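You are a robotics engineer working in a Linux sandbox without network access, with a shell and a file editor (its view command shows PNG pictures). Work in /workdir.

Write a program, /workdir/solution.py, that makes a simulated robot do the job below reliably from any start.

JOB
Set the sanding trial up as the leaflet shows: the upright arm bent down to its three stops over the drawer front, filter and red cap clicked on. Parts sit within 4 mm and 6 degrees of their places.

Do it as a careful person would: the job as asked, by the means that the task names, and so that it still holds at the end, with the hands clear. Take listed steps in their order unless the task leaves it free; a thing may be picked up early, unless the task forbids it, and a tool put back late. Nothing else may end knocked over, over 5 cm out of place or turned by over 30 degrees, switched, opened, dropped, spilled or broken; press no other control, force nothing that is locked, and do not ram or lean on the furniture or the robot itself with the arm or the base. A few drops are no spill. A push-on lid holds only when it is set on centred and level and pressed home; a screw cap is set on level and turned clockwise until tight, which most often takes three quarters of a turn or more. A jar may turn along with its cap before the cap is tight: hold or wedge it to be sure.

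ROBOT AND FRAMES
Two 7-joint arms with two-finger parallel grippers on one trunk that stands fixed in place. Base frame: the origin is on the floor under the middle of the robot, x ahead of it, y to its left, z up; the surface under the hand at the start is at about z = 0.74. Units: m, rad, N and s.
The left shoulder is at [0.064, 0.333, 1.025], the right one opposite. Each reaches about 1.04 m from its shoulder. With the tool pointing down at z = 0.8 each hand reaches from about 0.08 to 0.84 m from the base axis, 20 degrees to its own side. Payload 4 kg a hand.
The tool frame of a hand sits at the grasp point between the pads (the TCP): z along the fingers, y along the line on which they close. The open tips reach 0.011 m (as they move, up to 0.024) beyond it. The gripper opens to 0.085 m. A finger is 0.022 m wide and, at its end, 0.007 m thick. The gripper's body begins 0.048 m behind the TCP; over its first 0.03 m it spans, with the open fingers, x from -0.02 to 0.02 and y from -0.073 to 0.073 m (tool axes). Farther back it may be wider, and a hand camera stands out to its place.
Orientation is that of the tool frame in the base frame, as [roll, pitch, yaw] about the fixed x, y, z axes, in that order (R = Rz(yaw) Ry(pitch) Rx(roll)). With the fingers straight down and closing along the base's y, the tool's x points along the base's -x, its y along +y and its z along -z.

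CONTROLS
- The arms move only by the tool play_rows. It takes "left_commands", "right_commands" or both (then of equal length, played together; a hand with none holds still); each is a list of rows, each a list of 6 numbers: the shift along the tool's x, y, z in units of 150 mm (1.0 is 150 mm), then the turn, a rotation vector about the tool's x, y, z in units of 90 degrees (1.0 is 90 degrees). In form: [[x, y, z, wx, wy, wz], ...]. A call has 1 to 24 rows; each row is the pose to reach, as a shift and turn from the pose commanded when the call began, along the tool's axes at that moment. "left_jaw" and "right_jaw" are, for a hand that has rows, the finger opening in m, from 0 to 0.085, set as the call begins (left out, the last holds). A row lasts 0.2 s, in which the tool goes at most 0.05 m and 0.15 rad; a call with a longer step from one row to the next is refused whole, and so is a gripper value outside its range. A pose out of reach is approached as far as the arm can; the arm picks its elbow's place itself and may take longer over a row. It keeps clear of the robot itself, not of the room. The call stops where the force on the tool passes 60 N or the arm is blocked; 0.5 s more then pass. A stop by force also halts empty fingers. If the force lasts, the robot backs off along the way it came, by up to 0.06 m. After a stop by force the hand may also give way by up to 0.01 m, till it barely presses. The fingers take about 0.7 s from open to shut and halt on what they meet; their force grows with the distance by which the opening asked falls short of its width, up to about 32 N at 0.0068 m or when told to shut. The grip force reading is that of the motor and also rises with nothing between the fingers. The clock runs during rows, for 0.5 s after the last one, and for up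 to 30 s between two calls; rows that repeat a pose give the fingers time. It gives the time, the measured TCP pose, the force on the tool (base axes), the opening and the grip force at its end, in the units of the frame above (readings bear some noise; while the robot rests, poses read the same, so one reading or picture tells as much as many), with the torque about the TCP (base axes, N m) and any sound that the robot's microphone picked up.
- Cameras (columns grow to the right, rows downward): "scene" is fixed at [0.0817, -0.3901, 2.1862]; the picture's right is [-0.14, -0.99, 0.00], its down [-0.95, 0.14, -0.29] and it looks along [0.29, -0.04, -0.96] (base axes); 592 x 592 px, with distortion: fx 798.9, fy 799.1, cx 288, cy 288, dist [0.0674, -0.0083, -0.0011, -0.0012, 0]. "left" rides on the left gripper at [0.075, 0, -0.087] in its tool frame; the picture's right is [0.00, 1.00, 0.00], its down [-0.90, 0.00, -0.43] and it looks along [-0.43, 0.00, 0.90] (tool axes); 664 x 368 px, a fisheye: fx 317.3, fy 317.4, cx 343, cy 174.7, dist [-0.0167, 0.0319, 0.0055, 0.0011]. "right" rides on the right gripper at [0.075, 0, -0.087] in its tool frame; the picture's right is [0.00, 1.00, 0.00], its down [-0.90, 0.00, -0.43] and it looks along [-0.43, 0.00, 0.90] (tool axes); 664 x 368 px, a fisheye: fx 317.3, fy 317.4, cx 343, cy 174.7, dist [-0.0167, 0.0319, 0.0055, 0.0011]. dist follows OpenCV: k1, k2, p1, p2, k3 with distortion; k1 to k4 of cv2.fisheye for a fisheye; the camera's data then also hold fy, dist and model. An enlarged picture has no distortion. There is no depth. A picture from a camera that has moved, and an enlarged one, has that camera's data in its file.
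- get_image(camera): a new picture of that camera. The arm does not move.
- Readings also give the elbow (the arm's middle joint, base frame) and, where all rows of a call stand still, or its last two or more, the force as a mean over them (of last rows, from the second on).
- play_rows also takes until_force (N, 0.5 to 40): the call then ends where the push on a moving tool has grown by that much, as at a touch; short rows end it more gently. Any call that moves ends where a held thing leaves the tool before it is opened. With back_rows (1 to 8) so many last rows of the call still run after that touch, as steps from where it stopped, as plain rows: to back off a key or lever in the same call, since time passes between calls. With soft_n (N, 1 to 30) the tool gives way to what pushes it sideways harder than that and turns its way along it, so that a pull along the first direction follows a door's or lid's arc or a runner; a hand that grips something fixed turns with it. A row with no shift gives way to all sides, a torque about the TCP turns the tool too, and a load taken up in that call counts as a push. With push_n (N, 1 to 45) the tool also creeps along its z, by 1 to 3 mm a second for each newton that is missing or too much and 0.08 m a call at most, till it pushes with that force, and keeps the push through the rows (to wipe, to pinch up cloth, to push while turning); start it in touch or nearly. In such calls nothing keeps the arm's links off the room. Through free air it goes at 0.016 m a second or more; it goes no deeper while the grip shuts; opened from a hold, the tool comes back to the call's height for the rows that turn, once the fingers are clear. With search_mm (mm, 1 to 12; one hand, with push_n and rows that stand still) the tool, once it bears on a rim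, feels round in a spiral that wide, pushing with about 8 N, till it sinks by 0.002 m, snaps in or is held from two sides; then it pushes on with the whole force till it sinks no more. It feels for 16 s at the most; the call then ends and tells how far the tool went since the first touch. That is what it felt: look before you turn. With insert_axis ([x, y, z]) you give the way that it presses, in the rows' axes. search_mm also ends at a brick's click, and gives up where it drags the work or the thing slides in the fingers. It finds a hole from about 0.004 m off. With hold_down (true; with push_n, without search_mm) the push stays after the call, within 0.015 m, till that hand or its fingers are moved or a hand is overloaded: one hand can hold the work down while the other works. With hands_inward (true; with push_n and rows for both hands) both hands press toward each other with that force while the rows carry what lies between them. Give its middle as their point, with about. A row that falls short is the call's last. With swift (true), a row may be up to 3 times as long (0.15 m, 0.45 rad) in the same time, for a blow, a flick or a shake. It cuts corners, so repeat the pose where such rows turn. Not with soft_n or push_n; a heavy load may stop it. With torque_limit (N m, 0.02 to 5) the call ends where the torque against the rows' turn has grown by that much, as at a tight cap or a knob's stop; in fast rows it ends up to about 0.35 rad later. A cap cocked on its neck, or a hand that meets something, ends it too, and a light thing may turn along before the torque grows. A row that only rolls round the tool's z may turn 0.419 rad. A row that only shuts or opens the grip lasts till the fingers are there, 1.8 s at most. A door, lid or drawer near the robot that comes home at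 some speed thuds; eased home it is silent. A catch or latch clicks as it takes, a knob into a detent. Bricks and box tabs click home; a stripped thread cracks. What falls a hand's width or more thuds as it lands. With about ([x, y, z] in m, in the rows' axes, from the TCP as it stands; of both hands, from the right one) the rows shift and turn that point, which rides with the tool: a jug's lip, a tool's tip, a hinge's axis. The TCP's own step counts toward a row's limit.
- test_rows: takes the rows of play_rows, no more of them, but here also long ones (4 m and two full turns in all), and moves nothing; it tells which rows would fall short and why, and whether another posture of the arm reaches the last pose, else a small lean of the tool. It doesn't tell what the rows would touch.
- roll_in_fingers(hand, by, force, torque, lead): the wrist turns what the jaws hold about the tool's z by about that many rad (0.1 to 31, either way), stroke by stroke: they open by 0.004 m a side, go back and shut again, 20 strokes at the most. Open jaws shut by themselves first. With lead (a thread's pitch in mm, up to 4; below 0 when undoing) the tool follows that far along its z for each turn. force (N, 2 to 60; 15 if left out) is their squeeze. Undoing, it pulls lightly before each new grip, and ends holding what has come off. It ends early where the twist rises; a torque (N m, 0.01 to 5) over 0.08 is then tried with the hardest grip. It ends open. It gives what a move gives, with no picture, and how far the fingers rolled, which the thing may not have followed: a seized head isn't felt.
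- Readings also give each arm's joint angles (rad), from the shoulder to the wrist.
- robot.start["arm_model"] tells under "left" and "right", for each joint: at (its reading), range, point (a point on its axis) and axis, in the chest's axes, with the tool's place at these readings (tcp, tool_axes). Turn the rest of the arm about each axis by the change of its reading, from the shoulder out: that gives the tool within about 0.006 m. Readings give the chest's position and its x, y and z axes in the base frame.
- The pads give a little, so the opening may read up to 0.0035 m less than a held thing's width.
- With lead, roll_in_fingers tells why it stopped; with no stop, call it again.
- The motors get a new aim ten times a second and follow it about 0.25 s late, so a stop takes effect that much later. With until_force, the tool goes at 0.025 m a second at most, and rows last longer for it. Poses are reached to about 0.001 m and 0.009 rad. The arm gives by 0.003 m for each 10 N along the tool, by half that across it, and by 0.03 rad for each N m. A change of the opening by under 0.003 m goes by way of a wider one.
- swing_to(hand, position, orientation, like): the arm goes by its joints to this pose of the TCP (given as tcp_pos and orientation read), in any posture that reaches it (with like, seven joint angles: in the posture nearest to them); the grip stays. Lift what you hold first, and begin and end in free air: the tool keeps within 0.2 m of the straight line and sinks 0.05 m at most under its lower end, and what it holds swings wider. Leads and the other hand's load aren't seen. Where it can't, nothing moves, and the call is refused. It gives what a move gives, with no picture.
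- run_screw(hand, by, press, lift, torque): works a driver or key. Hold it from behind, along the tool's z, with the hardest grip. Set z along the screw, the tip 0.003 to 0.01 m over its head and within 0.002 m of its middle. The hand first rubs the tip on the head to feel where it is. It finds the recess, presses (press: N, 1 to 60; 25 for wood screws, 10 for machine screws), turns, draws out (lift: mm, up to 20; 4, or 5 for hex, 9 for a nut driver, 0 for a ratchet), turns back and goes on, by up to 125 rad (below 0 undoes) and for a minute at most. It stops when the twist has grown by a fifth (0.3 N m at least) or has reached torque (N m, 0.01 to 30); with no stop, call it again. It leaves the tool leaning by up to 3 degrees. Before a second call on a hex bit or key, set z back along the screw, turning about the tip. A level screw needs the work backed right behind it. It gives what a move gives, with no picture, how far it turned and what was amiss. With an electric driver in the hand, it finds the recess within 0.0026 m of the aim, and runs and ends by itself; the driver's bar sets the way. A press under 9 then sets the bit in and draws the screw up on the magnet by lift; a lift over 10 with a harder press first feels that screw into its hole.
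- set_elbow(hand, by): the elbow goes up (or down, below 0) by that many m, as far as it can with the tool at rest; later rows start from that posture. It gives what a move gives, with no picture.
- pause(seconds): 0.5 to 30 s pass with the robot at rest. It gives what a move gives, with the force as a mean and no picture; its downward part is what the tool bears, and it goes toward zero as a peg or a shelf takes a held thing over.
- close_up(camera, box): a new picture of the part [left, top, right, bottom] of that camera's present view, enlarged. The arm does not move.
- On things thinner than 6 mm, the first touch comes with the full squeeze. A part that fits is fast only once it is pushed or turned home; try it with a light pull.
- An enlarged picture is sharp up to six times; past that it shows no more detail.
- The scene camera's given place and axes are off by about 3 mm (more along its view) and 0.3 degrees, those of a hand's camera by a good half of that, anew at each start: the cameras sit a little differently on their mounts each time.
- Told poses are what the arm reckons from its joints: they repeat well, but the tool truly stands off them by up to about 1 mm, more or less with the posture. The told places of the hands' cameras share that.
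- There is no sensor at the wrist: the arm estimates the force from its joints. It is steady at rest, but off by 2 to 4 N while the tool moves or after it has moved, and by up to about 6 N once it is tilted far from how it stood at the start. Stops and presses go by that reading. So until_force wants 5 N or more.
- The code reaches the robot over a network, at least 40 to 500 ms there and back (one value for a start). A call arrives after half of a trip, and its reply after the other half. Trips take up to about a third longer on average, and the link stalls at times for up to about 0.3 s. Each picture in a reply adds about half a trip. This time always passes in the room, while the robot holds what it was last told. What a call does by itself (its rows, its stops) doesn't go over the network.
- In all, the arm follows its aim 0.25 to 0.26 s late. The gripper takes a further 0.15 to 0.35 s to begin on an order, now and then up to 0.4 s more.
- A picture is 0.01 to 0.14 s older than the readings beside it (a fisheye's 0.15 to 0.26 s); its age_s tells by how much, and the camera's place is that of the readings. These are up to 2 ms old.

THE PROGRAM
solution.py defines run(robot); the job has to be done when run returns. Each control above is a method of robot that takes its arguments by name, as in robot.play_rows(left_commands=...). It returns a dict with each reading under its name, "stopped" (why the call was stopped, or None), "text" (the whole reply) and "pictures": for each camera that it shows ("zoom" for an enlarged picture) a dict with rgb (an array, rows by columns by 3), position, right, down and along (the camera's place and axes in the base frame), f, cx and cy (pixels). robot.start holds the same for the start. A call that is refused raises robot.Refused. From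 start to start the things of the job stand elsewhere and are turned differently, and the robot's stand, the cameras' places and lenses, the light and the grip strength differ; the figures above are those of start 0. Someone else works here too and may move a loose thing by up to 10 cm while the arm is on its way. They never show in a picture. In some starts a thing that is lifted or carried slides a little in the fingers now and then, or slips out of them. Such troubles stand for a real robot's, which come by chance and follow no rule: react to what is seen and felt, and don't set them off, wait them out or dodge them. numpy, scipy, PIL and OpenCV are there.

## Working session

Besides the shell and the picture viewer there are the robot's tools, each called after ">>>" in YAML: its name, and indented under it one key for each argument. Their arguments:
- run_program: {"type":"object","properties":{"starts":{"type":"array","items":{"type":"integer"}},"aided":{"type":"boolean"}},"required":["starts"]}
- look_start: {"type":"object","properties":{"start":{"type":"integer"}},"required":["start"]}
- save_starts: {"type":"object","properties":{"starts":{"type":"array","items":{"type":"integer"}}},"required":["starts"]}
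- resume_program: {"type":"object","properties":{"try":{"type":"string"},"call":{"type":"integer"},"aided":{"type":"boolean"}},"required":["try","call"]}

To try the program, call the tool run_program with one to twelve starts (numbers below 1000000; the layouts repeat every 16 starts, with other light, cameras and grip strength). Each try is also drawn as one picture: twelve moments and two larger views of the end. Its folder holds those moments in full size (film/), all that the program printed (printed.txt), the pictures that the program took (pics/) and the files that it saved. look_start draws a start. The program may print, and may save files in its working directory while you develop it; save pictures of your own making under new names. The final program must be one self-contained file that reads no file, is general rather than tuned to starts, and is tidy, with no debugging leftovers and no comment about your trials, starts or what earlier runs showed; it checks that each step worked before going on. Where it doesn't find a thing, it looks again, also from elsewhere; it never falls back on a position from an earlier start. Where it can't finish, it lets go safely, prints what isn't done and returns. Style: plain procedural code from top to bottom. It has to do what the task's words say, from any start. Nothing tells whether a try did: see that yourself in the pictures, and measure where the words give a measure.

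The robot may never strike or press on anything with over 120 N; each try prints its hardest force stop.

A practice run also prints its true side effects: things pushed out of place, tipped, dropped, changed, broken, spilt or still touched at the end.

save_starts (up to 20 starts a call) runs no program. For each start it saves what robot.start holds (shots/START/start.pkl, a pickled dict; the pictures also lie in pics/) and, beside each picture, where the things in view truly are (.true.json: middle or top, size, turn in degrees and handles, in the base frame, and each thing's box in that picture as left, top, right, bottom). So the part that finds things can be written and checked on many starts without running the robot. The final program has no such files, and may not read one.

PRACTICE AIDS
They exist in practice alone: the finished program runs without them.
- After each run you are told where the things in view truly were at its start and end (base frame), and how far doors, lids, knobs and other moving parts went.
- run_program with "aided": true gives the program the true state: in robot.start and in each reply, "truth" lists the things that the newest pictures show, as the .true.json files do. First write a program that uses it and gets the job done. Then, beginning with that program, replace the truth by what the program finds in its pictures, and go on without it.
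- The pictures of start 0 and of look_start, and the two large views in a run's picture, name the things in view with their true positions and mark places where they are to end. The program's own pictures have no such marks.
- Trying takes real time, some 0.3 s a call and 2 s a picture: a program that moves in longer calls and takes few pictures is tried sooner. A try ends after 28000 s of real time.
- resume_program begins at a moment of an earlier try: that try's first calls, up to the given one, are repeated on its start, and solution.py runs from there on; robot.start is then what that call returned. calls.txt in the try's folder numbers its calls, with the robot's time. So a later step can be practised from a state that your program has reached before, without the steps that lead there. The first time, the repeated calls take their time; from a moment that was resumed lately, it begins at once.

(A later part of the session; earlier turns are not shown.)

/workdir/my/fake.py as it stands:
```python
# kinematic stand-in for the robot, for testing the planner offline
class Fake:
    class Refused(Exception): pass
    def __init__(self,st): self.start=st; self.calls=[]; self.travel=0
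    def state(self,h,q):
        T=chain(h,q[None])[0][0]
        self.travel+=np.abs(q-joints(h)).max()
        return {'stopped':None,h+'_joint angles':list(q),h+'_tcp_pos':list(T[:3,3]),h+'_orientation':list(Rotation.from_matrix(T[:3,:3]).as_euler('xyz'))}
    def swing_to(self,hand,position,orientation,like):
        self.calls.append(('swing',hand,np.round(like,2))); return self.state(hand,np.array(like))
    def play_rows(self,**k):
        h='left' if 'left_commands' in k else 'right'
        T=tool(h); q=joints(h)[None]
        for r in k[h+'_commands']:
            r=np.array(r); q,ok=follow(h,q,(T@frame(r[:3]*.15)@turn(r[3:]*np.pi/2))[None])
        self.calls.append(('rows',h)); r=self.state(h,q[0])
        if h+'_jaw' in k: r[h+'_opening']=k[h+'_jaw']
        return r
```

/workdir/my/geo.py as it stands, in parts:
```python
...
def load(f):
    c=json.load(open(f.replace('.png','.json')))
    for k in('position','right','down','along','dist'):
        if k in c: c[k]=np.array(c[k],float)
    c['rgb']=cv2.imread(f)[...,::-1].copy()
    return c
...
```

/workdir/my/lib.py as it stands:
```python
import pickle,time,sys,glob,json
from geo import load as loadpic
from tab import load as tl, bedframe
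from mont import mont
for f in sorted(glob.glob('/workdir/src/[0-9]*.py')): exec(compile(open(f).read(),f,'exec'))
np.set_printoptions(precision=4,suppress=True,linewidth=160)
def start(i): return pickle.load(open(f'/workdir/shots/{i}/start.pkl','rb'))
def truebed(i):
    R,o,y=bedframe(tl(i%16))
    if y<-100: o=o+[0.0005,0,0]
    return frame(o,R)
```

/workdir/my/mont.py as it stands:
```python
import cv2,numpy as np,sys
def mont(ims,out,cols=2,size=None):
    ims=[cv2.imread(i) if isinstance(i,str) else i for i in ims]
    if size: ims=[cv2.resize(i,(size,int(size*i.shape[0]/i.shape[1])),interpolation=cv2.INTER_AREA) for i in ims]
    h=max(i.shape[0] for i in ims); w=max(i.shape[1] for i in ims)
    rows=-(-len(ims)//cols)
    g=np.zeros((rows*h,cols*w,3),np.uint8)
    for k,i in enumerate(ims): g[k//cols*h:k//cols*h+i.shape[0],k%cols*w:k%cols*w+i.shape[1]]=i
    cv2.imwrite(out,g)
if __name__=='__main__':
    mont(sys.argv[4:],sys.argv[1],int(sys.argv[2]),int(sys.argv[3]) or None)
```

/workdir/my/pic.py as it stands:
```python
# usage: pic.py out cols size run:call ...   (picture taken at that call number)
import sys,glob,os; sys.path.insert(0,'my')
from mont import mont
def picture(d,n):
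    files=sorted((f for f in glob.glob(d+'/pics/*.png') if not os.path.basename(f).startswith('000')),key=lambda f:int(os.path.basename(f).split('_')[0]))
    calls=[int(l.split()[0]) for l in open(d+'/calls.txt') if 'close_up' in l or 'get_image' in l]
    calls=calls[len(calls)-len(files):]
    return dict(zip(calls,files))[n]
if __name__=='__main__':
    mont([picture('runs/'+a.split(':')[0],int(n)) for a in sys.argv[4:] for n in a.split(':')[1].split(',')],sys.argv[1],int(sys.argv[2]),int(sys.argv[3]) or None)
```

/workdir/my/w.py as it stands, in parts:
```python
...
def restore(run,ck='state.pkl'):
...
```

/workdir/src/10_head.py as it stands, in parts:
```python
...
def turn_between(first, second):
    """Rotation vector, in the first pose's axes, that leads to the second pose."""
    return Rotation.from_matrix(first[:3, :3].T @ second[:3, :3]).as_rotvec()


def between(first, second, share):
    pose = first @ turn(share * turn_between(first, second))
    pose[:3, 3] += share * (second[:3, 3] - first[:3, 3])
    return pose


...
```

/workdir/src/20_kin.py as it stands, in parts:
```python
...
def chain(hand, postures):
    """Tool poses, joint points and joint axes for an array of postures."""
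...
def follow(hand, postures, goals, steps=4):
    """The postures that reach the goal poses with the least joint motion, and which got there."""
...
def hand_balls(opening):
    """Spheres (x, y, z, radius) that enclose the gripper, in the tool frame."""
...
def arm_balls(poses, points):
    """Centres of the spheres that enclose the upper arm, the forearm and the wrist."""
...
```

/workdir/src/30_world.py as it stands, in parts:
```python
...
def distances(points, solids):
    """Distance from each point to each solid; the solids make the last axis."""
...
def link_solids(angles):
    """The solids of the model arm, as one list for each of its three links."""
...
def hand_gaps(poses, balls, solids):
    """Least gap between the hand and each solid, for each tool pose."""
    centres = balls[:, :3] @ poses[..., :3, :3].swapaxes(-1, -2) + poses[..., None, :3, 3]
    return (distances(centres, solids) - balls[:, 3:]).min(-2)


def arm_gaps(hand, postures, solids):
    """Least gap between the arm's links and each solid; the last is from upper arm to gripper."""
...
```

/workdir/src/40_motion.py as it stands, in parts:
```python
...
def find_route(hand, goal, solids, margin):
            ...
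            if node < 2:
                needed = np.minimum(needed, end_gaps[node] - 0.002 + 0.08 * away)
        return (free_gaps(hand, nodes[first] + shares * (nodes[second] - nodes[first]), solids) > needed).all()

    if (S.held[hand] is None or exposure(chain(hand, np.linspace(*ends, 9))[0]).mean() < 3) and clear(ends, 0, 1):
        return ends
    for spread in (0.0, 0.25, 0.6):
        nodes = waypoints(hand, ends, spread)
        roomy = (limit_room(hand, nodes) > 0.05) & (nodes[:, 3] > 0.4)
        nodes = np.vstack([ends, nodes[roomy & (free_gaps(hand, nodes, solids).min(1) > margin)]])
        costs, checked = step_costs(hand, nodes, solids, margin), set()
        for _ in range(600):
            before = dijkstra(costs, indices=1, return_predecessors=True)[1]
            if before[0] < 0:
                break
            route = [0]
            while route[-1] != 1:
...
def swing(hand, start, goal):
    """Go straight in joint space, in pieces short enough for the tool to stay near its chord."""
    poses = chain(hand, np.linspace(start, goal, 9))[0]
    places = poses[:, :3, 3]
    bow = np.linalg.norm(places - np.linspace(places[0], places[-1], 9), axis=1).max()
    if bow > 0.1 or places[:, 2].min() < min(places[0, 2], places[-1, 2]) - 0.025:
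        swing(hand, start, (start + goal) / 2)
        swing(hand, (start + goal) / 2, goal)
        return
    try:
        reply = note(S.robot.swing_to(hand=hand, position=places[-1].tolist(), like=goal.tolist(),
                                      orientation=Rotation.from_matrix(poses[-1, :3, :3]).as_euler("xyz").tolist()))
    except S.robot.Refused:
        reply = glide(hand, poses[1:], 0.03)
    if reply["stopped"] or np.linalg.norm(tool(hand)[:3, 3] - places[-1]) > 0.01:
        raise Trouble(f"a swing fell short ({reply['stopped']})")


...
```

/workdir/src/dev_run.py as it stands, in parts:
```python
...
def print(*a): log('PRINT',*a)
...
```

```bash
cd /workdir && cat > my/t46.py <<'EOF'
import pickle,numpy as np
np.set_printoptions(precision=2,suppress=True,linewidth=200)
R=pickle.load(open('/tmp/sw.pkl','rb'))
A=np.array([r[:3] for r in R]); base=np.maximum(A[:,1]*2.86,A[:,2]/0.25); res=A[:,0]-base
runs=np.array([r[4] for r in R])
for u in set(runs): res[runs==u]-=np.median(res[runs==u])
print(np.percentile(res,[0,1,10,50,90,99,100]))
q6=np.array([min(abs(r[6][5]),abs(r[7][5])) if r[6][5]*r[7][5]>0 else 0 for r in R])
for lo,hi in((0,.01),(.01,.2),(.2,.4),(.4,.6),(.6,1),(1,3)):
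    s=(q6>=lo)&(q6<hi); print(lo,hi,s.sum(),(res[s]>.7).sum(),(res[s]<-.5).sum())
for i in np.argsort(-res)[:14]: r=R[i]; print('%.1f'%res[i],r[4],r[5],r[6],r[7])
print()
for i in np.argsort(res)[:5]: r=R[i]; print('%.1f'%res[i],r[4],r[5],r[6],r[7])
EOF
python3 my/t46.py
```

```text
[-1.36 -0.49 -0.24  0.    0.16  0.79  4.72]
0 0.01 21 1 0
0.01 0.2 18 0 0
0.2 0.4 54 0 1
0.4 0.6 131 3 0
0.6 1 913 12 8
1 3 2822 75 21
4.7 016_start31 108 [ 1.08  0.7  -0.38  1.12  0.42  1.24  2.19] [ 1.08  0.7  -0.38  1.12  0.42  1.24  2.19]
4.0 015_start22 115 [ 0.26  0.87 -0.    0.73  0.15  1.39  2.34] [ 0.26  0.87 -0.    0.73  0.15  1.39  2.34]
2.3 017_start50 533 [ 0.11  0.95 -0.01  1.03  0.05  1.4   0.13] [-0.38  0.96 -0.29  1.24 -0.89  1.68  2.22]
2.1 016_start30 145 [-0.87  0.55 -0.3   0.97  0.29  1.43  0.2 ] [ 0.06  0.98  0.44  0.45  0.95  1.96 -2.1 ]
1.8 016_start38 147 [-0.7   0.33 -0.24  2.33 -1.07 -0.15 -1.93] [-0.12  0.44  0.19  2.01  0.34  0.39 -0.68]
1.7 017_start47 202 [ 0.52  0.45 -0.55  1.5   0.24  1.26  1.79] [ 0.52  0.45 -0.55  1.5   0.24  1.26  1.79]
1.6 016_start36 327 [ 1.36  0.94 -0.04  1.86  1.32  1.39  1.42] [1.36 0.98 0.31 2.31 2.31 1.19 2.87]
1.4 014_start2 325 [ 0.43  0.71  0.35  0.75 -0.22  1.71 -2.02] [ 0.67  0.75 -0.06  0.87  0.13  1.14 -2.34]
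1.4 016_start35 253 [ 0.46  0.87 -0.07  1.87  0.94  1.45  1.24] [ 0.81  1.01 -0.12  2.43  1.78  1.46  2.88]
1.2 015_start26 140 [-0.31  0.57 -0.48  1.94 -0.19  1.1   1.84] [ 0.07  0.96  0.    1.66 -1.05  1.55 -0.47]
1.1 017_start49 286 [0.51 0.57 0.   1.23 0.   1.34 2.37] [0.51 0.57 0.   1.23 0.   1.34 2.37]
1.1 016_start29 330 [ 1.12  0.9   0.41  1.09  0.24  1.34 -0.71] [ 1.25  0.87 -0.35  1.82  1.1   1.49  0.33]
1.0 016_start36 241 [-0.01  0.62  0.02  1.39 -0.07  1.39 -0.21] [ 0.49  0.27  0.08  2.13 -0.32  0.51 -1.12]
1.0 015_start18 169 [ 0.76  0.58  0.03  0.58 -0.14  1.8  -2.61] [-0.12  0.29  0.02  0.9  -0.07  1.86 -1.28]

-1.4 014_start2 256 [ 0.49  0.74 -0.    1.35 -0.    1.05  1.08] [ 0.18  0.68  0.    1.02 -0.    1.43  0.09]
-1.3 017_start49 366 [0.49 0.46 0.24 2.08 0.03 0.35 1.01] [ 0.11  0.71  0.    0.97 -0.    1.46  1.19]
-1.2 015_start16 293 [-0.5   0.65 -0.53  1.03 -0.16  1.08 -0.53] [-1.1   0.87  0.    0.98 -0.56  0.72 -0.92]
-1.0 015_start21 220 [ 0.58  0.58  0.06  1.05  0.34  1.22 -0.24] [ 0.94  0.71 -0.43  0.45  0.1   1.04 -0.04]
-0.9 017_start40 367 [ 1.15  0.39 -0.12  0.58  0.78  0.74 -1.3 ] [ 1.24  0.71 -0.04  0.88  0.86  1.01 -1.39]
```

```bash
cd /workdir && cat > my/t47.py <<'EOF'
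exec(open('my/w.py').read())
R=[r for r in pickle.load(open('/tmp/sw.pkl','rb')) if r[3] and r[5] in(147,218,157)]
h='right'
for r in R:
    restore(r[4]); a,b=r[6],r[7]; sol=sum(link_solids(np.zeros(3)),[])
    def gap(Q):
        P,pts,_=chain(h,np.array(Q)); g=distances(arm_balls(P,pts),sol)-ARM_RADII[:,None]; i=np.unravel_index(g.argmin(),g.shape); return '%.0f(t%d,b%d)'%(g.min()*1e3,i[0],i[1])
    L=np.linspace(a,b,41); P=chain(h,L)[0]; C=np.array([between(P[0],P[-1],s) for s in np.linspace(0,1,41)])
    out=[r[4],'line',gap(L)]
    for name,G in(('fk',P),('cart',C)):
        q=a[None]; Q=[]
        for g in G: q=follow(h,q,g[None],4)[0]; Q.append(q[0])
        out+=[name,'minnorm',gap(Q),'enddq %.2f'%np.abs(Q[-1]-b).max(),'guided',gap(follow(h,L,G,8)[0])]
    # joints at equal rates, or groups one after the other
    d=b-a; s=np.linspace(0,np.abs(d).max(),41)[:,None]; out+=['equal',gap(a+np.sign(d)*np.minimum(np.abs(d),s))]
    print(*out)
EOF
export OMP_NUM_THREADS=1; python3 my/t47.py; grep "^.*#157 " runs/017_start51/log.txt | cut -c1-250; grep -n "leant" -r runs/017_start51/printed.txt | head -3
```

```text
016_start38 line 51(t33,b8) fk minnorm 51(t33,b8) enddq 0.01 guided 51(t33,b8) cart minnorm 41(t30,b8) enddq 0.11 guided 41(t30,b8) equal 9(t9,b9)
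017_start48 line 60(t12,b8) fk minnorm 60(t12,b8) enddq 0.66 guided 60(t12,b8) cart minnorm 29(t17,b8) enddq 0.75 guided 29(t17,b8) equal 55(t2,b8)
017_start51 line 41(t35,b8) fk minnorm 41(t35,b8) enddq 0.24 guided 41(t35,b8) cart minnorm 16(t24,b8) enddq 0.26 guided 16(t24,b8) equal 31(t5,b8)
[  530|  378] #157 swing_to right [0.399 0.025 0.865] q [ 0.96  0.6  -0.08  1.74  0.53  0.83  0.85] dq 0.03  {'the right forearm leant on something, up to 10 N': ''} 6.5s
```

```bash
cd /workdir && ls runs/018_start51/film runs/018_start51; grep -h "swing_to.*stopped" runs/01[3-7]_*/log.txt | wc -l; grep "swing_to.*stopped" -B1 -A3 runs/01[3-7]_*/log.txt | grep "swing_to\|play_rows" | sed -E 's/runs.(.{11})[^#]*/\1 /' | cut -c1-150 | head -40
```

```text
runs/018_start51:
calls.txt
film
film.png
log.txt
pics
printed.txt
solution.py

runs/018_start51/film:
00_0s.png
01_34s.png
02_51s.png
03_84s.png
04_102s.png
05_135s.png
06_168s.png
07_216s.png
08_260s.png
09_324s.png
10_379s.png
11_393s.png
17
013_start3/ #311 swing_to right [ 0.514 -0.015  1.051] q [ 0.67  0.62  0.14  0.98 -0.07  1.56 -2.06] dq 0.03 stopped (right hand): the held thing left
013_start3/ #312 swing_to right [ 0.52  -0.095  0.864] q [ 0.47  0.67  0.    1.52 -0.    0.95 -2.04] dq 0.03   2.1s
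014_start2/ #255 swing_to left [0.55  0.065 0.867] q [ 0.49  0.74 -0.    1.35 -0.    1.05  1.08] dq 1.03 stopped (left hand): the held thing left the 
014_start2/ #324 swing_to right [ 0.617 -0.156  1.076] q [ 0.43  0.71  0.35  0.75 -0.22  1.71 -2.02] dq 0.01 stopped (right hand): the held thing left
014_start4/ #250 swing_to left [0.495 0.185 0.877] q [ 0.17  0.56 -0.22  1.7   0.15  0.91  0.37] dq 0.03 stopped (left hand): the held thing left the 
015_start22 #114 swing_to right [ 0.73  -0.199  0.984] q [ 0.26  0.87 -0.    0.73  0.15  1.39  2.34] dq 1.36 stopped (right hand): the held thing left
015_start22 #115 swing_to right [ 0.73  -0.199  0.984] q [ 0.26  0.87 -0.    0.73  0.15  1.39  2.34] dq 0.04   4.0s
015_start22 #116 play_rows right n1 {'right_jaw': 0.085} at [-0.3555 -0.1217  0.9845] F [-0.6, 0.2, -0.2] open 0.0852 grip 0.0   1.6s
015_start22 #152 swing_to right [ 0.653 -0.485  0.92 ] q [ 0.21  1.14  0.23  0.8   0.7   1.65 -1.95] dq 0.01   5.0s
015_start22 #153 swing_to right [ 0.662 -0.313  0.886] q [ 0.53  1.16  0.    1.2   1.2   1.56 -2.4 ] dq 0.00 stopped (right hand): the held thing left
015_start26 #238 swing_to right [0.464 0.023 0.914] q [ 0.62  0.81 -0.16  1.08  0.06  1.46 -0.35] dq 0.02   2.5s
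015_start26 #239 swing_to right [ 0.362 -0.032  0.878] q [0.86 0.62 0.   1.6  0.12 1.16 0.39] dq 0.07 stopped (right hand): the held thing left the to
016_start29 #203 swing_to left [0.388 0.081 0.874] q [-0.71  1.04 -0.97  2.23 -0.89  0.33  2.49] dq 0.06 stopped (left hand): the held thing left the 
016_start29 #305 swing_to right [ 0.591 -0.126  0.892] q [ 0.18  0.78 -0.34  1.24  0.25  1.18  0.1 ] dq 0.02   1.8s
016_start29 #306 swing_to right [0.466 0.097 0.875] q [ 0.81  0.81  0.    1.2  -0.    1.14  0.24] dq 0.01 stopped (right hand): the held thing left th
016_start31 #107 swing_to right [0.286 0.242 0.984] q [ 1.08  0.7  -0.38  1.12  0.42  1.24  2.19] dq 1.57 stopped (right hand): the held thing left th
016_start31 #108 swing_to right [0.286 0.242 0.984] q [ 1.08  0.7  -0.38  1.12  0.42  1.24  2.19] dq 0.02   4.6s
016_start31 #109 play_rows right n1 {'right_jaw': 0.085} at [-0.2228 -0.194   0.984 ] F [0.9, -0.6, -1.5] open 0.0851 grip 0.0   2.5s
016_start35 #162 swing_to right [0.386 0.078 0.873] q [ 0.93  0.61 -0.13  1.65  0.38  0.8   0.51] dq 0.03   2.0s
016_start35 #163 swing_to right [0.411 0.215 0.875] q [ 0.99  0.96  0.    0.87 -0.    1.31 -0.21] dq 0.22 stopped (right hand): the held thing left th
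016_start35 #338 swing_to left [0.45  0.166 0.867] q [ 0.05  0.55 -0.5   1.85  0.33  0.83  0.86] dq 0.25 stopped (left hand): the held thing left the 
016_start35 #357 swing_to left [0.573 0.21  0.887] q [-0.07  0.61 -0.64  1.78  0.9   0.79  0.24] dq 0.01   4.5s
016_start35 #358 swing_to left [0.45  0.159 0.867] q [ 0.06  0.55 -0.49  1.84  0.32  0.83  0.85] dq 0.00 stopped (left hand): the held thing left the 
017_start47 #201 swing_to right [0.352 0.023 0.999] q [ 0.52  0.45 -0.55  1.5   0.24  1.26  1.79] dq 0.52 stopped (right hand): the held thing left th
017_start47 #202 swing_to right [0.352 0.023 0.999] q [ 0.52  0.45 -0.55  1.5   0.24  1.26  1.79] dq 0.01   1.8s
017_start47 #203 play_rows right n1 {'right_jaw': 0.085} at [-0.0025 -0.1275  0.9992] F [-0.6, -0.1, -1.6] open 0.0851 grip 0.1   1.0s
017_start49 #285 swing_to left [0.523 0.067 0.999] q [0.51 0.57 0.   1.23 0.   1.34 2.37] dq 0.38 stopped (left hand): the held thing left the tool; t
017_start49 #286 swing_to left [0.523 0.067 0.999] q [0.51 0.57 0.   1.23 0.   1.34 2.37] dq 0.02   1.9s
017_start49 #287 play_rows left n1 {'left_jaw': 0.085} at [-0.0464 -0.0575  0.9992] F [-0.8, -0.3, -1.5] open 0.0847 grip 0.1   1.6s
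017_start49 #364 swing_to right [ 0.513 -0.464  0.877] q [-0.31  0.57 -0.02  1.67  0.01  0.91  1.07] dq 0.01  {'heard': 'thud'} 6.9s
017_start49 #365 swing_to right [ 0.494 -0.227  0.847] q [0.49 0.46 0.24 2.08 0.03 0.35 1.01] dq 0.81 stopped (right hand): the held thing left the to
017_start51 #346 swing_to left [0.376 0.216 1.012] q [0.77 0.07 0.02 2.01 0.49 1.1  1.38] dq 0.05   7.5s
017_start51 #347 swing_to left [0.382 0.062 0.863] q [1.   0.56 0.   1.87 0.56 0.89 0.96] dq 0.20 stopped (left hand): the force on the tool passed it
017_start51 #348 swing_to left [0.34  0.148 0.921] q [ 0.78  0.28 -0.08  2.03  0.38  0.95  1.3 ] dq 0.05  {'stops so far': '1, the hardest at 66 N'} 2
017_start51 #349 swing_to left [0.409 0.2   0.87 ] q [0.52 0.37 0.   2.09 0.34 0.65 1.57] dq 0.02  {'stops so far': '1, the hardest at 66 N'} 2.4s
```

```bash
cd /workdir && grep "swing_to" runs/016_start31/log.txt | grep -B1 "#107 " | cut -c1-120; grep "#10[3-6] " runs/016_start31/log.txt | cut -c1-160; cat > solution.py <<'EOF'
import numpy as np
def run(robot):
    f=open('log.txt','w')
    print({k:v for k,v in robot.start.items() if k.startswith('right')},file=f)
    print(robot.start.get('text'),file=f)
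EOF
```

```text
[  376|  252] #98 swing_to right [0.377 0.287 0.862] q [ 1.03  1.04 -0.    0.75 -0.15  1.28  0.65] dq 0.01   10.3s
[  393|  274] #107 swing_to right [0.286 0.242 0.984] q [ 1.08  0.7  -0.38  1.12  0.42  1.24  2.19] dq 1.57 stopped (rig
[  385|  269] #103 play_rows right n8 {'until_force': 7} at [-0.2729 -0.1055  0.7872] F [-0.5, -1.1, 0.4] open 0.0228 grip 0.0   2.2s
[  386|  271] #104 play_rows right n1 {'right_jaw': 0.007000000000000001} at [-0.273  -0.1053  0.7876] F [-0.4, 0.2, 0.0] open 0.0161 grip 27.9   1.5s
[  388|  272] #105 close_up right    1.8s
[  391|  272] #106 play_rows right n6 {} at [-0.2731 -0.1052  0.8835] F [-0.2, -1.3, -1.2] open 0.0076 grip 0.1   3.0s
```

>>> resume_program:
  try: "016_start31"
  call: 107

```text
start 31: the program ran to its end; ended at 275 s after 0 calls; force stops 0; side effects: trial fence on the floor; picture: runs/019_start31/film.png
truly, at the start (base frame, m): bench dog middle [0.605, -0.257, 0.748], turned 116.0 degrees; bench dog middle [0.485, -0.293, 0.754], turned -109.0 degrees; bench dog middle [0.625, -0.153, 0.754], turned 160.0 degrees; bench dog middle [0.308, -0.038, 0.754], turned 16.0 degrees; back fence middle [0.372, 0.293, 0.76], turned 95.0 degrees; primed drawer front middle [0.48, 0.235, 0.761], turned 0.0 degrees; ring weight middle [0.711, -0.159, 0.746], turned 125.0 degrees; ring weight middle [0.407, -0.287, 0.746], turned -8.0 degrees; keeper cap middle [0.571, -0.21, 0.761], turned 56.0 degrees; dust filter middle [0.578, -0.167, 0.777], turned -90.0 degrees; forearm link middle [0.539, -0.102, 1.015], turned to -0.0 degrees (shut 0.0, open 90.0); sander head middle [0.451, -0.104, 1.117], turned to -0.0 degrees (shut 0.0, open 70.0); upper arm link middle [0.501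, -0.102, 0.874], turned to -0.0 degrees (shut 0.0, open 20.0); door rail middle [0.665, -0.302, 0.749], turned 0.0 degrees; door rail middle [0.665, -0.378, 0.749], turned 0.0 degrees; plain stile middle [0.705, -0.454, 0.749], turned 0.0 degrees
truly, at the end (base frame, m): bench dog middle [0.605, -0.257, 0.748], turned 116.0 degrees; bench dog middle [0.485, -0.293, 0.754], turned -109.0 degrees; bench dog middle [0.625, -0.153, 0.754], turned 160.0 degrees; bench dog middle [0.308, -0.038, 0.754], turned 16.0 degrees; back fence middle [0.087, 0.52, 0.008], turned -104.0 degrees; primed drawer front middle [0.48, 0.235, 0.761], turned 0.0 degrees; ring weight middle [0.711, -0.159, 0.746], turned 125.0 degrees; ring weight middle [0.407, -0.287, 0.746], turned -8.0 degrees; keeper cap middle [0.571, -0.21, 0.761], turned 56.0 degrees; dust filter middle [0.578, -0.167, 0.777], turned -90.0 degrees; trial arm kit board middle [0.48, 0.045, 0.753], turned -90.0 degrees; trial bed middle [0.48, 0.02, 0.788], turned -90.0 degrees; upper arm link middle [0.501, -0.102, 0.874], turned to -0.0 degrees (shut 0.0, open 20.0); leaflet middle [0.777, 0.117, 0.873], turned -77.0 degrees; forearm link middle [0.539, -0.102, 1.015], turned to -0.0 degrees (shut 0.0, open 90.0)
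truly, parts that move: forearm link turns from 0 (shut) to 90 (open) degrees: -0 at the start, -0 to -0 on the way, -0 at the end; sander head turns from 0 (shut) to 70 (open) degrees: -0 at the start, -0 to -0 on the way, -0 at the end; upper arm link turns from 0 (shut) to 20 (open) degrees: -0 at the start, -0 to -0 on the way, -0 at the end
```

```bash
cd /workdir && cat > my/t45.py <<'EOF'
exec(open('my/w.py').read())
restore('017_start51')
R=[r for r in pickle.load(open('/tmp/sw.pkl','rb')) if r[3] and r[5]==157][0]
sol=sum(link_solids(np.zeros(3)),[])
def way(off,n):
    Q=np.linspace(R[6],R[7],n+1)+np.eye(7)[0]*off; P,pts,_=chain('right',Q)
    return [(p[:3,3].tolist(),Rotation.from_matrix(p[:3,:3]).as_euler('xyz').tolist(),q.tolist()) for p,q in zip(P,Q)]
E=[]
for off,n in((0,4),(.2,1),(.12,1),(0,2),(.07,1),(.03,1),(0,1)):
    E.append(((off,n),way(off,n),way(off,6)[::-1][1:])); Q=np.linspace(R[6],R[7],21)+np.eye(7)[0]*off
    print(off,(arm_gaps('right',Q,sol)[:,:-1].min()*1e3).round(),(hand_gaps(chain('right',Q)[0],hand_balls(.016),sol).min()*1e3).round())
open('solution.py','w').write('''import numpy as np
E=%r
def run(robot):
    f=open('log.txt','w')
    for name,go,back in E:
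        for w,way in(('go',go),('back',back)):
            for i,(p,o,q) in enumerate(way):
                r=robot.swing_to(hand='right',position=p,orientation=o,like=q)
                if any('leant' in k for k in r):
                    print(name,w,i,r['text'][:1500],file=f); return
        print(name,'ok',file=f,flush=True)
'''%E)
EOF
export OMP_NUM_THREADS=1; python3 my/t45.py
```

```text
0 41.0 28.0
0.2 109.0 73.0
0.12 83.0 54.0
0 41.0 28.0
0.07 66.0 44.0
0.03 52.0 37.0
0 41.0 28.0
```

>>> resume_program:
  try: "017_start51"
  call: 156

```text
start 51: the program ran to its end; ended at 470 s after 38 calls; force stops 0; side effects: trial dog3 is still touched; picture: runs/020_start51/film.png
truly, at the start (base frame, m): bench dog middle [0.633, -0.098, 0.754], turned 109.0 degrees; bench dog middle [0.338, 0.067, 0.754], turned 100.0 degrees; bench dog middle [0.344, 0.033, 0.754], turned -15.0 degrees; bench dog middle [0.632, -0.049, 0.754], turned 72.0 degrees; back fence middle [0.543, 0.42, 0.767], turned -28.0 degrees; primed drawer front middle [0.48, 0.335, 0.761], turned 0.0 degrees; ring weight middle [0.39, -0.217, 0.746], turned -29.0 degrees; ring weight middle [0.483, -0.204, 0.746], turned -137.0 degrees; keeper cap middle [0.588, -0.117, 0.761], turned -90.0 degrees; dust filter middle [0.578, -0.067, 0.777], turned -90.0 degrees; forearm link middle [0.539, -0.002, 1.015], turned to -0.0 degrees (shut 0.0, open 90.0); sander head middle [0.451, -0.004, 1.117], turned to -0.0 degrees (shut 0.0, open 70.0); upper arm link middle [0.501, -0.002, 0.874], turned to -0.0 degrees (shut 0.0, open 20.0); trial bed middle [0.48, 0.12, 0.788], turned -90.0 degrees; trial arm kit board middle [0.48, 0.145, 0.753], turned -90.0 degrees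; door rail middle [0.665, -0.202, 0.749], turned 0.0 degrees
truly, at the end (base frame, m): bench dog middle [0.338, 0.067, 0.754], turned 100.0 degrees; bench dog middle [0.344, 0.033, 0.754], turned -15.0 degrees; bench dog middle [0.378, 0.045, 0.839], turned -108.0 degrees; back fence middle [0.488, 0.165, 0.77], turned -90.0 degrees; primed drawer front middle [0.48, 0.335, 0.761], turned 0.0 degrees; ring weight middle [0.39, -0.217, 0.746], turned -29.0 degrees; ring weight middle [0.483, -0.204, 0.746], turned -137.0 degrees; keeper cap middle [0.588, -0.117, 0.761], turned -90.0 degrees; dust filter middle [0.578, -0.067, 0.777], turned -90.0 degrees; upper arm link middle [0.501, 0.007, 0.874], turned to 6.8 degrees (shut 0.0, open 20.0); trial bed middle [0.48, 0.12, 0.788], turned -90.0 degrees; trial arm kit board middle [0.48, 0.145, 0.753], turned -90.0 degrees; forearm link middle [0.539, 0.024, 1.013], turned to 0.3 degrees (shut 0.0, open 90.0); sander head middle [0.451, 0.041, 1.114], turned to 9.3 degrees (shut 0.0, open 70.0); door rail middle [0.665, -0.202, 0.749], turned 0.0 degrees; leaflet middle [0.744, 0.22, 0.873], turned -85.0 degrees
truly, parts that move: forearm link turns from 0 (shut) to 90 (open) degrees: -0 at the start, -0 to 0.3 on the way, 0.3 at the end; sander head turns from 0 (shut) to 70 (open) degrees: -0 at the start, -0 to 9.3 on the way, 9.3 at the end; upper arm link turns from 0 (shut) to 20 (open) degrees: -0 at the start, -0 to 6.8 on the way, 6.8 at the end
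```

```bash
cd /workdir && cat runs/020_start51/log.txt | cut -c1-900
```

```text
(0, 4) ok
(0.2, 1) ok
(0.12, 1) ok
(0, 2) ok
(0.07, 1) go 1 clock: 470.3
left_tcp_pos: [0.2204, 0.5798, 1.2401]
left_orientation: [-3.14, -0.002, 0.96]
left_force: [-1.7, -1.3, -1.5]
left_moment: [0.23, -0.28, -0.01]
left_opening: 0.0248
left_finger_force: 0.1
left_joint angles: [-0.922, -0.003, 0.08, 1.237, 0.002, 1.906, 0.044]
left_elbow: [0.0549, 0.3329, 1.4461]
right_tcp_pos: [0.3726, 0.044, 0.8632]
right_orientation: [2.976, 0.298, 2.288]
right_force: [0.0, -0.8, -0.2]
right_moment: [0.43, -0.17, -0.04]
right_opening: 0.016
right_finger_force: 36.4
right_joint angles: [1.005, 0.6, -0.115, 1.742, 0.555, 0.836, 0.831]
right_elbow: [0.1912, -0.1329, 1.3729]
the right forearm leant on something, up to 9 N
chest position: [0.0001, 0.0, 1.0249]
chest axes: [[1.0, 0.0, 0.0], [0.0, 1.0, 0.0], [0.0, 0.0, 1.0]]
```

```bash
cd /workdir; grep "#25[2-5] " runs/014_start2/log.txt | cut -c1-160; grep "^25[3-5] " runs/014_start2/calls.txt; grep "#33[5-8] " runs/016_start35/log.txt | cut -c1-160; grep "^16[23] " runs/016_start35/calls.txt; cat > solution.py <<'EOF'
import numpy as np
def run(robot):
    f=open('log.txt','w')
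    print({k:v for k,v in robot.start.items() if k.startswith('right')},file=f)
EOF
```

```text
[  784|  589] #252 play_rows left n1 {'left_jaw': 0.04900000000000002} at [-0.2147  0.0003  0.7828] F [-0.6, 0.9, 2.3] open 0.058 grip 21.9   1.6s
[  786|  591] #253 close_up left    2.3s
[  789|  591] #254 play_rows left n5 {} at [-0.2151  0.0002  0.8661] F [0.1, -0.5, -1.3] open 0.058 grip 21.3   3.0s
[  791|  593] #255 swing_to left [0.55  0.065 0.867] q [ 0.49  0.74 -0.    1.35 -0.    1.05  1.08] dq 1.03 stopped (left hand): the held thing left the tool; th
253 590.9 s close_up
254 592.8 s play_rows
255 594.8 s swing_to
[  907|  704] #335 play_rows left n1 {'left_jaw': 0.04900000000000002} at [-0.2137  0.0005  0.7823] F [3.6, 0.2, 0.2] open 0.058 grip 26.7   2.2s
[  910|  706] #336 close_up left    3.3s
[  914|  706] #337 play_rows left n5 {} at [-0.214   0.0004  0.8673] F [2.4, -2.4, -2.2] open 0.058 grip 26.2   3.9s
[  921|  708] #338 swing_to left [0.45  0.166 0.867] q [ 0.05  0.55 -0.5   1.85  0.33  0.83  0.86] dq 0.25 stopped (left hand): the held thing left the tool; th
162 369.9 s swing_to
163 372.3 s swing_to
```

>>> resume_program:
  try: "016_start35"
  call: 163

```text
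start 35: the program ran to its end; ended at 372 s after 0 calls; force stops 0; side effects: none; picture: runs/021_start35/film.png
truly, at the start (base frame, m): bench dog middle [0.633, -0.098, 0.754], turned 109.0 degrees; bench dog middle [0.338, 0.067, 0.754], turned 100.0 degrees; bench dog middle [0.344, 0.033, 0.754], turned -15.0 degrees; bench dog middle [0.632, -0.049, 0.754], turned 72.0 degrees; back fence middle [0.543, 0.42, 0.767], turned -28.0 degrees; primed drawer front middle [0.48, 0.335, 0.761], turned 0.0 degrees; ring weight middle [0.39, -0.217, 0.746], turned -29.0 degrees; ring weight middle [0.483, -0.204, 0.746], turned -137.0 degrees; keeper cap middle [0.588, -0.117, 0.761], turned -90.0 degrees; dust filter middle [0.578, -0.067, 0.777], turned -90.0 degrees; forearm link middle [0.539, -0.002, 1.015], turned to -0.0 degrees (shut 0.0, open 90.0); sander head middle [0.451, -0.004, 1.117], turned to -0.0 degrees (shut 0.0, open 70.0); upper arm link middle [0.501, -0.002, 0.874], turned to -0.0 degrees (shut 0.0, open 20.0); trial bed middle [0.48, 0.12, 0.788], turned -90.0 degrees; trial arm kit board middle [0.48, 0.145, 0.753], turned -90.0 degrees; leaflet middle [0.744, 0.22, 0.873], turned -85.0 degrees
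truly, at the end (base frame, m): bench dog middle [0.435, 0.13, 0.784], turned 90.0 degrees; bench dog middle [0.338, 0.067, 0.754], turned 100.0 degrees; bench dog middle [0.344, 0.033, 0.754], turned -15.0 degrees; bench dog middle [0.632, -0.049, 0.754], turned 72.0 degrees; back fence middle [0.488, 0.166, 0.77], turned -90.0 degrees; primed drawer front middle [0.48, 0.335, 0.761], turned 0.0 degrees; ring weight middle [0.39, -0.217, 0.746], turned -29.0 degrees; ring weight middle [0.483, -0.204, 0.746], turned -137.0 degrees; keeper cap middle [0.588, -0.117, 0.761], turned -90.0 degrees; dust filter middle [0.578, -0.067, 0.777], turned -90.0 degrees; trial arm kit board middle [0.48, 0.145, 0.753], turned -90.0 degrees; trial bed middle [0.48, 0.12, 0.788], turned -90.0 degrees; upper arm link middle [0.501, -0.002, 0.874], turned to -0.0 degrees (shut 0.0, open 20.0); forearm link middle [0.539, -0.002, 1.015], turned to -0.0 degrees (shut 0.0, open 90.0); sander head middle [0.451, -0.004, 1.117], turned to -0.0 degrees (shut 0.0, open 70.0); leaflet middle [0.744, 0.22, 0.873], turned -85.0 degrees
truly, parts that move: forearm link turns from 0 (shut) to 90 (open) degrees: -0 at the start, -0 to -0 on the way, -0 at the end; sander head turns from 0 (shut) to 70 (open) degrees: -0 at the start, -0 to -0 on the way, -0 at the end; upper arm link turns from 0 (shut) to 20 (open) degrees: -0 at the start, -0 to -0 on the way, -0 at the end
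```

```bash
cd /workdir && cat runs/021_start35/log.txt | cut -c1-500; cat > my/t48.py <<'EOF'
exec(open('my/w.py').read())
restore('016_start35')
d=eval(open('runs/021_start35/log.txt').read()); q=np.array(d['right_joint angles'])
a=np.array([0.93,0.61,-0.13,1.65,0.38,0.8,0.51]); b=np.array([0.99,0.96,0,0.87,0,1.31,-0.21])
print('shares',((q-a)/(b-a)).round(2))
P=chain('right',np.linspace(a,b,101))[0]; T=chain('right',q[None])[0][0]
C=np.array([between(P[0],P[-1],s) for s in np.linspace(0,1,101)])
for n,G in(('fk',P),('cart',C)):
    i=np.linalg.norm(G[:,:3,3]-T[:3,3],axis=1).argmin(); print(n,i,((T-G[i])[:3,3]*1e3).round(1),turn_between(G[i],T).round(3))
EOF
export OMP_NUM_THREADS=1; python3 my/t48.py
```

```text
{'right_tcp_pos': [0.4148, 0.1714, 0.8737], 'right_orientation': [3.073, 0.014, 1.061], 'right_force': [0.8, 1.0, -0.4], 'right_moment': [-0.51, 0.25, 0.24], 'right_opening': 0.0058, 'right_finger_force': 0.0, 'right_joint angles': [0.96, 0.878, -0.063, 1.058, 0.124, 1.22, 0.017], 'right_elbow': [0.25, -0.0681, 1.2941]}
shares [0.5  0.77 0.52 0.76 0.67 0.82 0.68]
fk 68 [-2.3  0.3 -0.3] [ 0.014 -0.04   0.004]
cart 70 [ 8.6 -2.  -0.9] [ 0.004 -0.028  0.022]
```

```bash
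cd /workdir && cat > my/t45.py <<'EOF'
exec(open('my/w.py').read())
restore('017_start51')
R=[r for r in pickle.load(open('/tmp/sw.pkl','rb')) if r[3] and r[5]==157][0]
sol=sum(link_solids(np.zeros(3)),[]); A,B=R[6],R[7]; e1,e7=np.eye(7)[[0,6]]
def way(a,b,n):
    Q=np.linspace(a,b,n+1)[1:]; P=chain('right',Q)[0]
    return [(p[:3,3].tolist(),Rotation.from_matrix(p[:3,:3]).as_euler('xyz').tolist(),q.tolist()) for p,q in zip(P,Q)]
def w7(q,v): q=q.copy(); q[6]=v; return q
def gaps(a,b):
    Q=np.linspace(a,b,21); return (arm_gaps('right',Q,sol)[:,:-1].min()*1e3).round(),(hand_gaps(chain('right',Q)[0],hand_balls(.016),sol).min()*1e3).round()
M=A+.6*(B-A); E=[]; cur=A
for name,a,b in(('T1',w7(A,-.25)+.07*e1,w7(B,-.25)+.07*e1),('T2',w7(M,-1.34)+.07*e1,B+.07*e1),('T3',w7(A,-.25),w7(B,-.25)),('T4',w7(M,-1.34),B)):
    E.append((name,way(cur,a,5),way(a,b,1))); print(name,gaps(cur,a),gaps(a,b)); cur=b
open('solution.py','w').write('''import numpy as np
E=%r
def run(robot):
    f=open('log.txt','w')
    for name,go,back in E:
        for w,way in(('prep',go),('test',back)):
            for i,(p,o,q) in enumerate(way):
                r=robot.swing_to(hand='right',position=p,orientation=o,like=q)
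                if any('leant' in k for k in r):
                    print(name,w,i,'leant',file=f); return
        print(name,'ok',file=f,flush=True)
'''%E)
EOF
export OMP_NUM_THREADS=1; python3 my/t45.py
```

```text
T1 (np.float64(88.0), np.float64(51.0)) (np.float64(66.0), np.float64(46.0))
T2 (np.float64(66.0), np.float64(39.0)) (np.float64(66.0), np.float64(40.0))
T3 (np.float64(57.0), np.float64(41.0)) (np.float64(41.0), np.float64(28.0))
T4 (np.float64(41.0), np.float64(18.0)) (np.float64(41.0), np.float64(19.0))
```

>>> resume_program:
  try: "017_start51"
  call: 156

```text
start 51: the program ran to its end; ended at 429 s after 24 calls; force stops 0; side effects: trial dog3 is still touched; picture: runs/022_start51/film.png
truly, at the start (base frame, m): bench dog middle [0.633, -0.098, 0.754], turned 109.0 degrees; bench dog middle [0.338, 0.067, 0.754], turned 100.0 degrees; bench dog middle [0.344, 0.033, 0.754], turned -15.0 degrees; bench dog middle [0.632, -0.049, 0.754], turned 72.0 degrees; back fence middle [0.543, 0.42, 0.767], turned -28.0 degrees; primed drawer front middle [0.48, 0.335, 0.761], turned 0.0 degrees; ring weight middle [0.39, -0.217, 0.746], turned -29.0 degrees; ring weight middle [0.483, -0.204, 0.746], turned -137.0 degrees; keeper cap middle [0.588, -0.117, 0.761], turned -90.0 degrees; dust filter middle [0.578, -0.067, 0.777], turned -90.0 degrees; forearm link middle [0.539, -0.002, 1.015], turned to -0.0 degrees (shut 0.0, open 90.0); sander head middle [0.451, -0.004, 1.117], turned to -0.0 degrees (shut 0.0, open 70.0); upper arm link middle [0.501, -0.002, 0.874], turned to -0.0 degrees (shut 0.0, open 20.0); trial bed middle [0.48, 0.12, 0.788], turned -90.0 degrees; trial arm kit board middle [0.48, 0.145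, 0.753], turned -90.0 degrees; door rail middle [0.665, -0.202, 0.749], turned 0.0 degrees
truly, at the end (base frame, m): bench dog middle [0.338, 0.067, 0.754], turned 100.0 degrees; bench dog middle [0.344, 0.033, 0.754], turned -15.0 degrees; bench dog middle [0.404, 0.022, 0.839], turned -106.0 degrees; back fence middle [0.488, 0.165, 0.77], turned -90.0 degrees; primed drawer front middle [0.48, 0.335, 0.761], turned 0.0 degrees; ring weight middle [0.39, -0.217, 0.746], turned -29.0 degrees; ring weight middle [0.483, -0.204, 0.746], turned -137.0 degrees; keeper cap middle [0.588, -0.117, 0.761], turned -90.0 degrees; dust filter middle [0.578, -0.067, 0.777], turned -90.0 degrees; upper arm link middle [0.501, -0.002, 0.874], turned to -0.0 degrees (shut 0.0, open 20.0); trial bed middle [0.48, 0.12, 0.788], turned -90.0 degrees; trial arm kit board middle [0.48, 0.145, 0.753], turned -90.0 degrees; forearm link middle [0.539, -0.002, 1.015], turned to -0.0 degrees (shut 0.0, open 90.0); sander head middle [0.451, -0.004, 1.117], turned to -0.0 degrees (shut 0.0, open 70.0); door rail middle [0.665, -0.202, 0.749], turned 0.0 degrees; leaflet middle [0.744, 0.22, 0.873], turned -85.0 degrees
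truly, parts that move: forearm link turns from 0 (shut) to 90 (open) degrees: -0 at the start, -0 to -0 on the way, -0 at the end; sander head turns from 0 (shut) to 70 (open) degrees: -0 at the start, -0 to -0 on the way, -0 at the end; upper arm link turns from 0 (shut) to 20 (open) degrees: -0 at the start, -0 to -0 on the way, -0 at the end
```

```bash
cd /workdir && cat runs/022_start51/log.txt
```

```text
T1 ok
T2 ok
T3 ok
T4 ok
```

```bash
cd /workdir && python3 - <<'EOF'
def sub(f,a,b):
    s=open(f).read(); assert s.count(a)==1,(f,a,s.count(a))
    open(f,'w').write(s.replace(a,b))
sub('src/40_motion.py','''    """Go straight in joint space, in pieces short enough for the tool to stay near its chord."""
    poses = chain(hand, np.linspace(start, goal, 9))[0]
''','''    """Go straight in joint space, in pieces short enough for the tool to stay near its chord. With
    the wrist nearly straight the elbow would stray on a long piece."""
    postures = np.linspace(start, goal, 9)
    poses = chain(hand, postures)[0]
''')
sub('src/40_motion.py','''    if bow > 0.1 or places''','''    longest = np.clip(1.2 * np.abs(postures[:, 5]).min(), 0.4, 1.3)
    if np.abs(goal - start).max() > longest or bow > 0.1 or places''')
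sub('src/40_motion.py','''    if np.abs(goal - start).max() > longest or bow > 0.1 or places[:, 2].min() < min(places[0, 2], places[-1, 2]) - 0.025:''','''    if np.abs(goal - start).max() > longest or bow > 0.1 or places[:, 2].min() < places[::8, 2].min() - 0.025:''')
sub('src/40_motion.py','(nodes[:, 3] > 0.4)','(nodes[:, 3] > 0.4) & (np.abs(nodes[:, 5]) > 0.4)')
EOF
echo drops $(cat runs/017_*/log.txt | grep -c DROP) real $(cat runs/017_*/log.txt | grep "PRINT" | grep -c "slipped"); grep -h "PRINT\|FREE\|NUDGE" runs/017_start4[2-8]/log.txt runs/017_start50/log.txt | sed -E 's/^\[[^]]*\] //; s/\[.*//; s/PRINT (Setback: )?//' | cut -c1-60 | sort | uniq -c | sort -rn; sed -E 's/^\[ *[0-9]+\| *([0-9]+)\]/\1/' runs/017_start40/log.txt | awk '($1>=578 && $1<620)||($1>=1241&&$1<1275)' | grep -v "swing_to\|get_image" | cut -c1-170
```

```text
drops 31 real 35
     23 test drop
      7 The sanding trial is set up.
      6 the ring slipped out of the fingers
      6 the dog slipped out of the fingers
      4 the filter slipped out of the fingers
      3 the fence slipped out of the fingers
      3 the drawer front slipped out of the fingers
      3 the cap slipped out of the fingers
      3 FREE dog 
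      2 the ring is no longer where it was
      2 the fence is not between the fingers
      1 the dog is not between the fingers
      1 the dog could not be reached
      1 a drawer front is nowhere to be seen
      1 Not done: drawer front, bending the arm, filter, ring, cap
      1 FREE filter 
578 CARRY dog
578 FREE dog [ 0.1613 -0.0529  0.7606] [-0.41  0.91 -0.03]
578 NUDGE dog [ 0.1613 -0.0529  0.7606] left by [ -2.4 -22.9   0. ] tilt 52
578 #280 play_rows left n1 {'left_jaw': 0.0} at [-0.1299 -0.0301  0.8619] F [-1.3, 1.4, -1.8] open 0.0 grip 26.6   7.2s
593 #284 play_rows left n3 {} at [ 0.1869 -0.0368  0.8058] F [-1.4, -0.4, 0.8] open 0.0 grip 26.9   1.6s
594 #285 play_rows left n9 {'until_force': 7} at [ 0.1744 -0.007   0.7803] F [-1.6, -0.8, -0.7] open 0.0 grip 26.5   2.6s
597   FEEL short 1.0
597 #286 play_rows left n5 {'until_force': 10} at [ 0.1732 -0.03    0.7807] F [-0.4, 0.8, -0.8] open 0.0 grip 26.2   1.6s
598   FEEL short 0.5
598 #287 play_rows left n7 {} at [ 0.1872 -0.0366  0.8601] F [0.8, -0.2, -0.9] open 0.0 grip 26.9   2.5s
604 #290 play_rows left n1 {'left_jaw': 0.085} at [ 0.1677 -0.1049  0.8738] F [-0.6, 1.7, 0.1] open 0.0852 grip 0.1   1.8s
606 #291 close_up left    1.8s
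1241 #523 close_up right    2.1s
1241 FIT dog 2 [ 0.1595 -0.0655  0.7612] -> [ 0.1606 -0.057   0.7594] [-0.38  0.92  0.02] score 0.75 lead 0.22
1241 CARRY dog
1241 FREE dog [ 0.1606 -0.057   0.7594] [-0.38  0.92  0.02]
1241 PICK dog [ 0.1606 -0.057   0.7594] right stage 30>1 tip [1.  1.3 0.8] w 29.1
1241 #524 play_rows right n1 {'right_jaw': 0.03611647549691408} at [0.2292 0.0042 0.906 ] F [-1.2, -1.3, 1.0] open 0.036 grip 0.0   14.9s
1269 #527 play_rows right n3 {} at [ 0.1892 -0.0529  0.8098] F [-0.8, -1.3, 1.6] open 0.036 grip 0.1   1.0s
1270 #528 close_up right    1.5s
1270   GLANCE dog  tool [-0.5 -0.3 -0.2] rot [ 0. -0.  0.] sup far 0.95 near 0.95 err [ 1.3  0.  -0.1] tilt 1
1270 #529 play_rows right n1 {} at [ 0.1885 -0.0534  0.8096] F [0.2, 0.6, 2.8] open 0.036 grip 0.1   0.8s
1272 #530 play_rows right n1 {} at [ 0.19   -0.0534  0.8097] F [-0.4, 0.5, 2.3] open 0.036 grip 0.0   0.7s
1272 #531 play_rows right n8 {'until_force': 7} at [ 0.1813 -0.0553  0.7942] F [-0.6, -0.1, 1.8] open 0.036 grip 0.4 stopped in row 6 (right hand): the force on the tool 
1274   FEEL short 17.4
1274 PRINT Setback: the dog could not be reached
1274 #532 play_rows right n4 {} at [ 0.1899 -0.0538  0.8631] F [-1.4, 0.0, 2.0] open 0.036 grip 0.1   1.0s
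```

```bash
cd /workdir && sed -E 's/^\[ *[0-9]+\| *([0-9]+)\]/\1/' runs/017_start43/log.txt | awk '$1>=826' | grep "FIT\|get_image\|close_up" | cut -c1-130 | head -24; python3 my/pic.py /tmp/m.png 2 600 017_start43:$(sed -E 's/^\[ *[0-9]+\| *([0-9]+)\]/\1/' runs/017_start43/log.txt | awk '$1>=826' | grep "get_image" | head -2 | sed -E 's/.*#([0-9]+).*/\1/' | paste -sd,)
```

```text
830 #351 get_image right    1.9s
842 #353 get_image right    2.1s
846 #355 close_up right    1.7s
849 #357 close_up right    2.1s
849 FIT drawer front 2 [-0.1215  0.0431  0.766 ] -> [-0.1305  0.0461  0.7678] [ 0.14 -0.46  0.88] score 0.65 lead 0.11
858 #359 close_up right    1.7s
858 FIT drawer front 3 [-0.1215  0.0431  0.766 ] -> [-0.1301  0.0466  0.7678] [ 0.14 -0.46  0.88] score 0.52 lead 0.15
868 #363 get_image right    2.0s
874 #366 get_image right    2.1s
880 #368 get_image right    2.0s
889 #371 get_image right    4.5s
894 #373 get_image right    1.9s
896 #375 get_image right    2.5s
908 #379 get_image right    2.4s
912 #381 get_image right    2.1s
925 #386 get_image left    4.8s
934 #390 get_image left    2.1s
944 #394 get_image left    2.2s
946 #396 get_image left    2.1s
955 #400 get_image right    2.0s
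962 #403 get_image right    1.7s
967 #405 get_image right    2.0s
974 #407 close_up right    1.7s
983 #409 close_up right    1.9s
```

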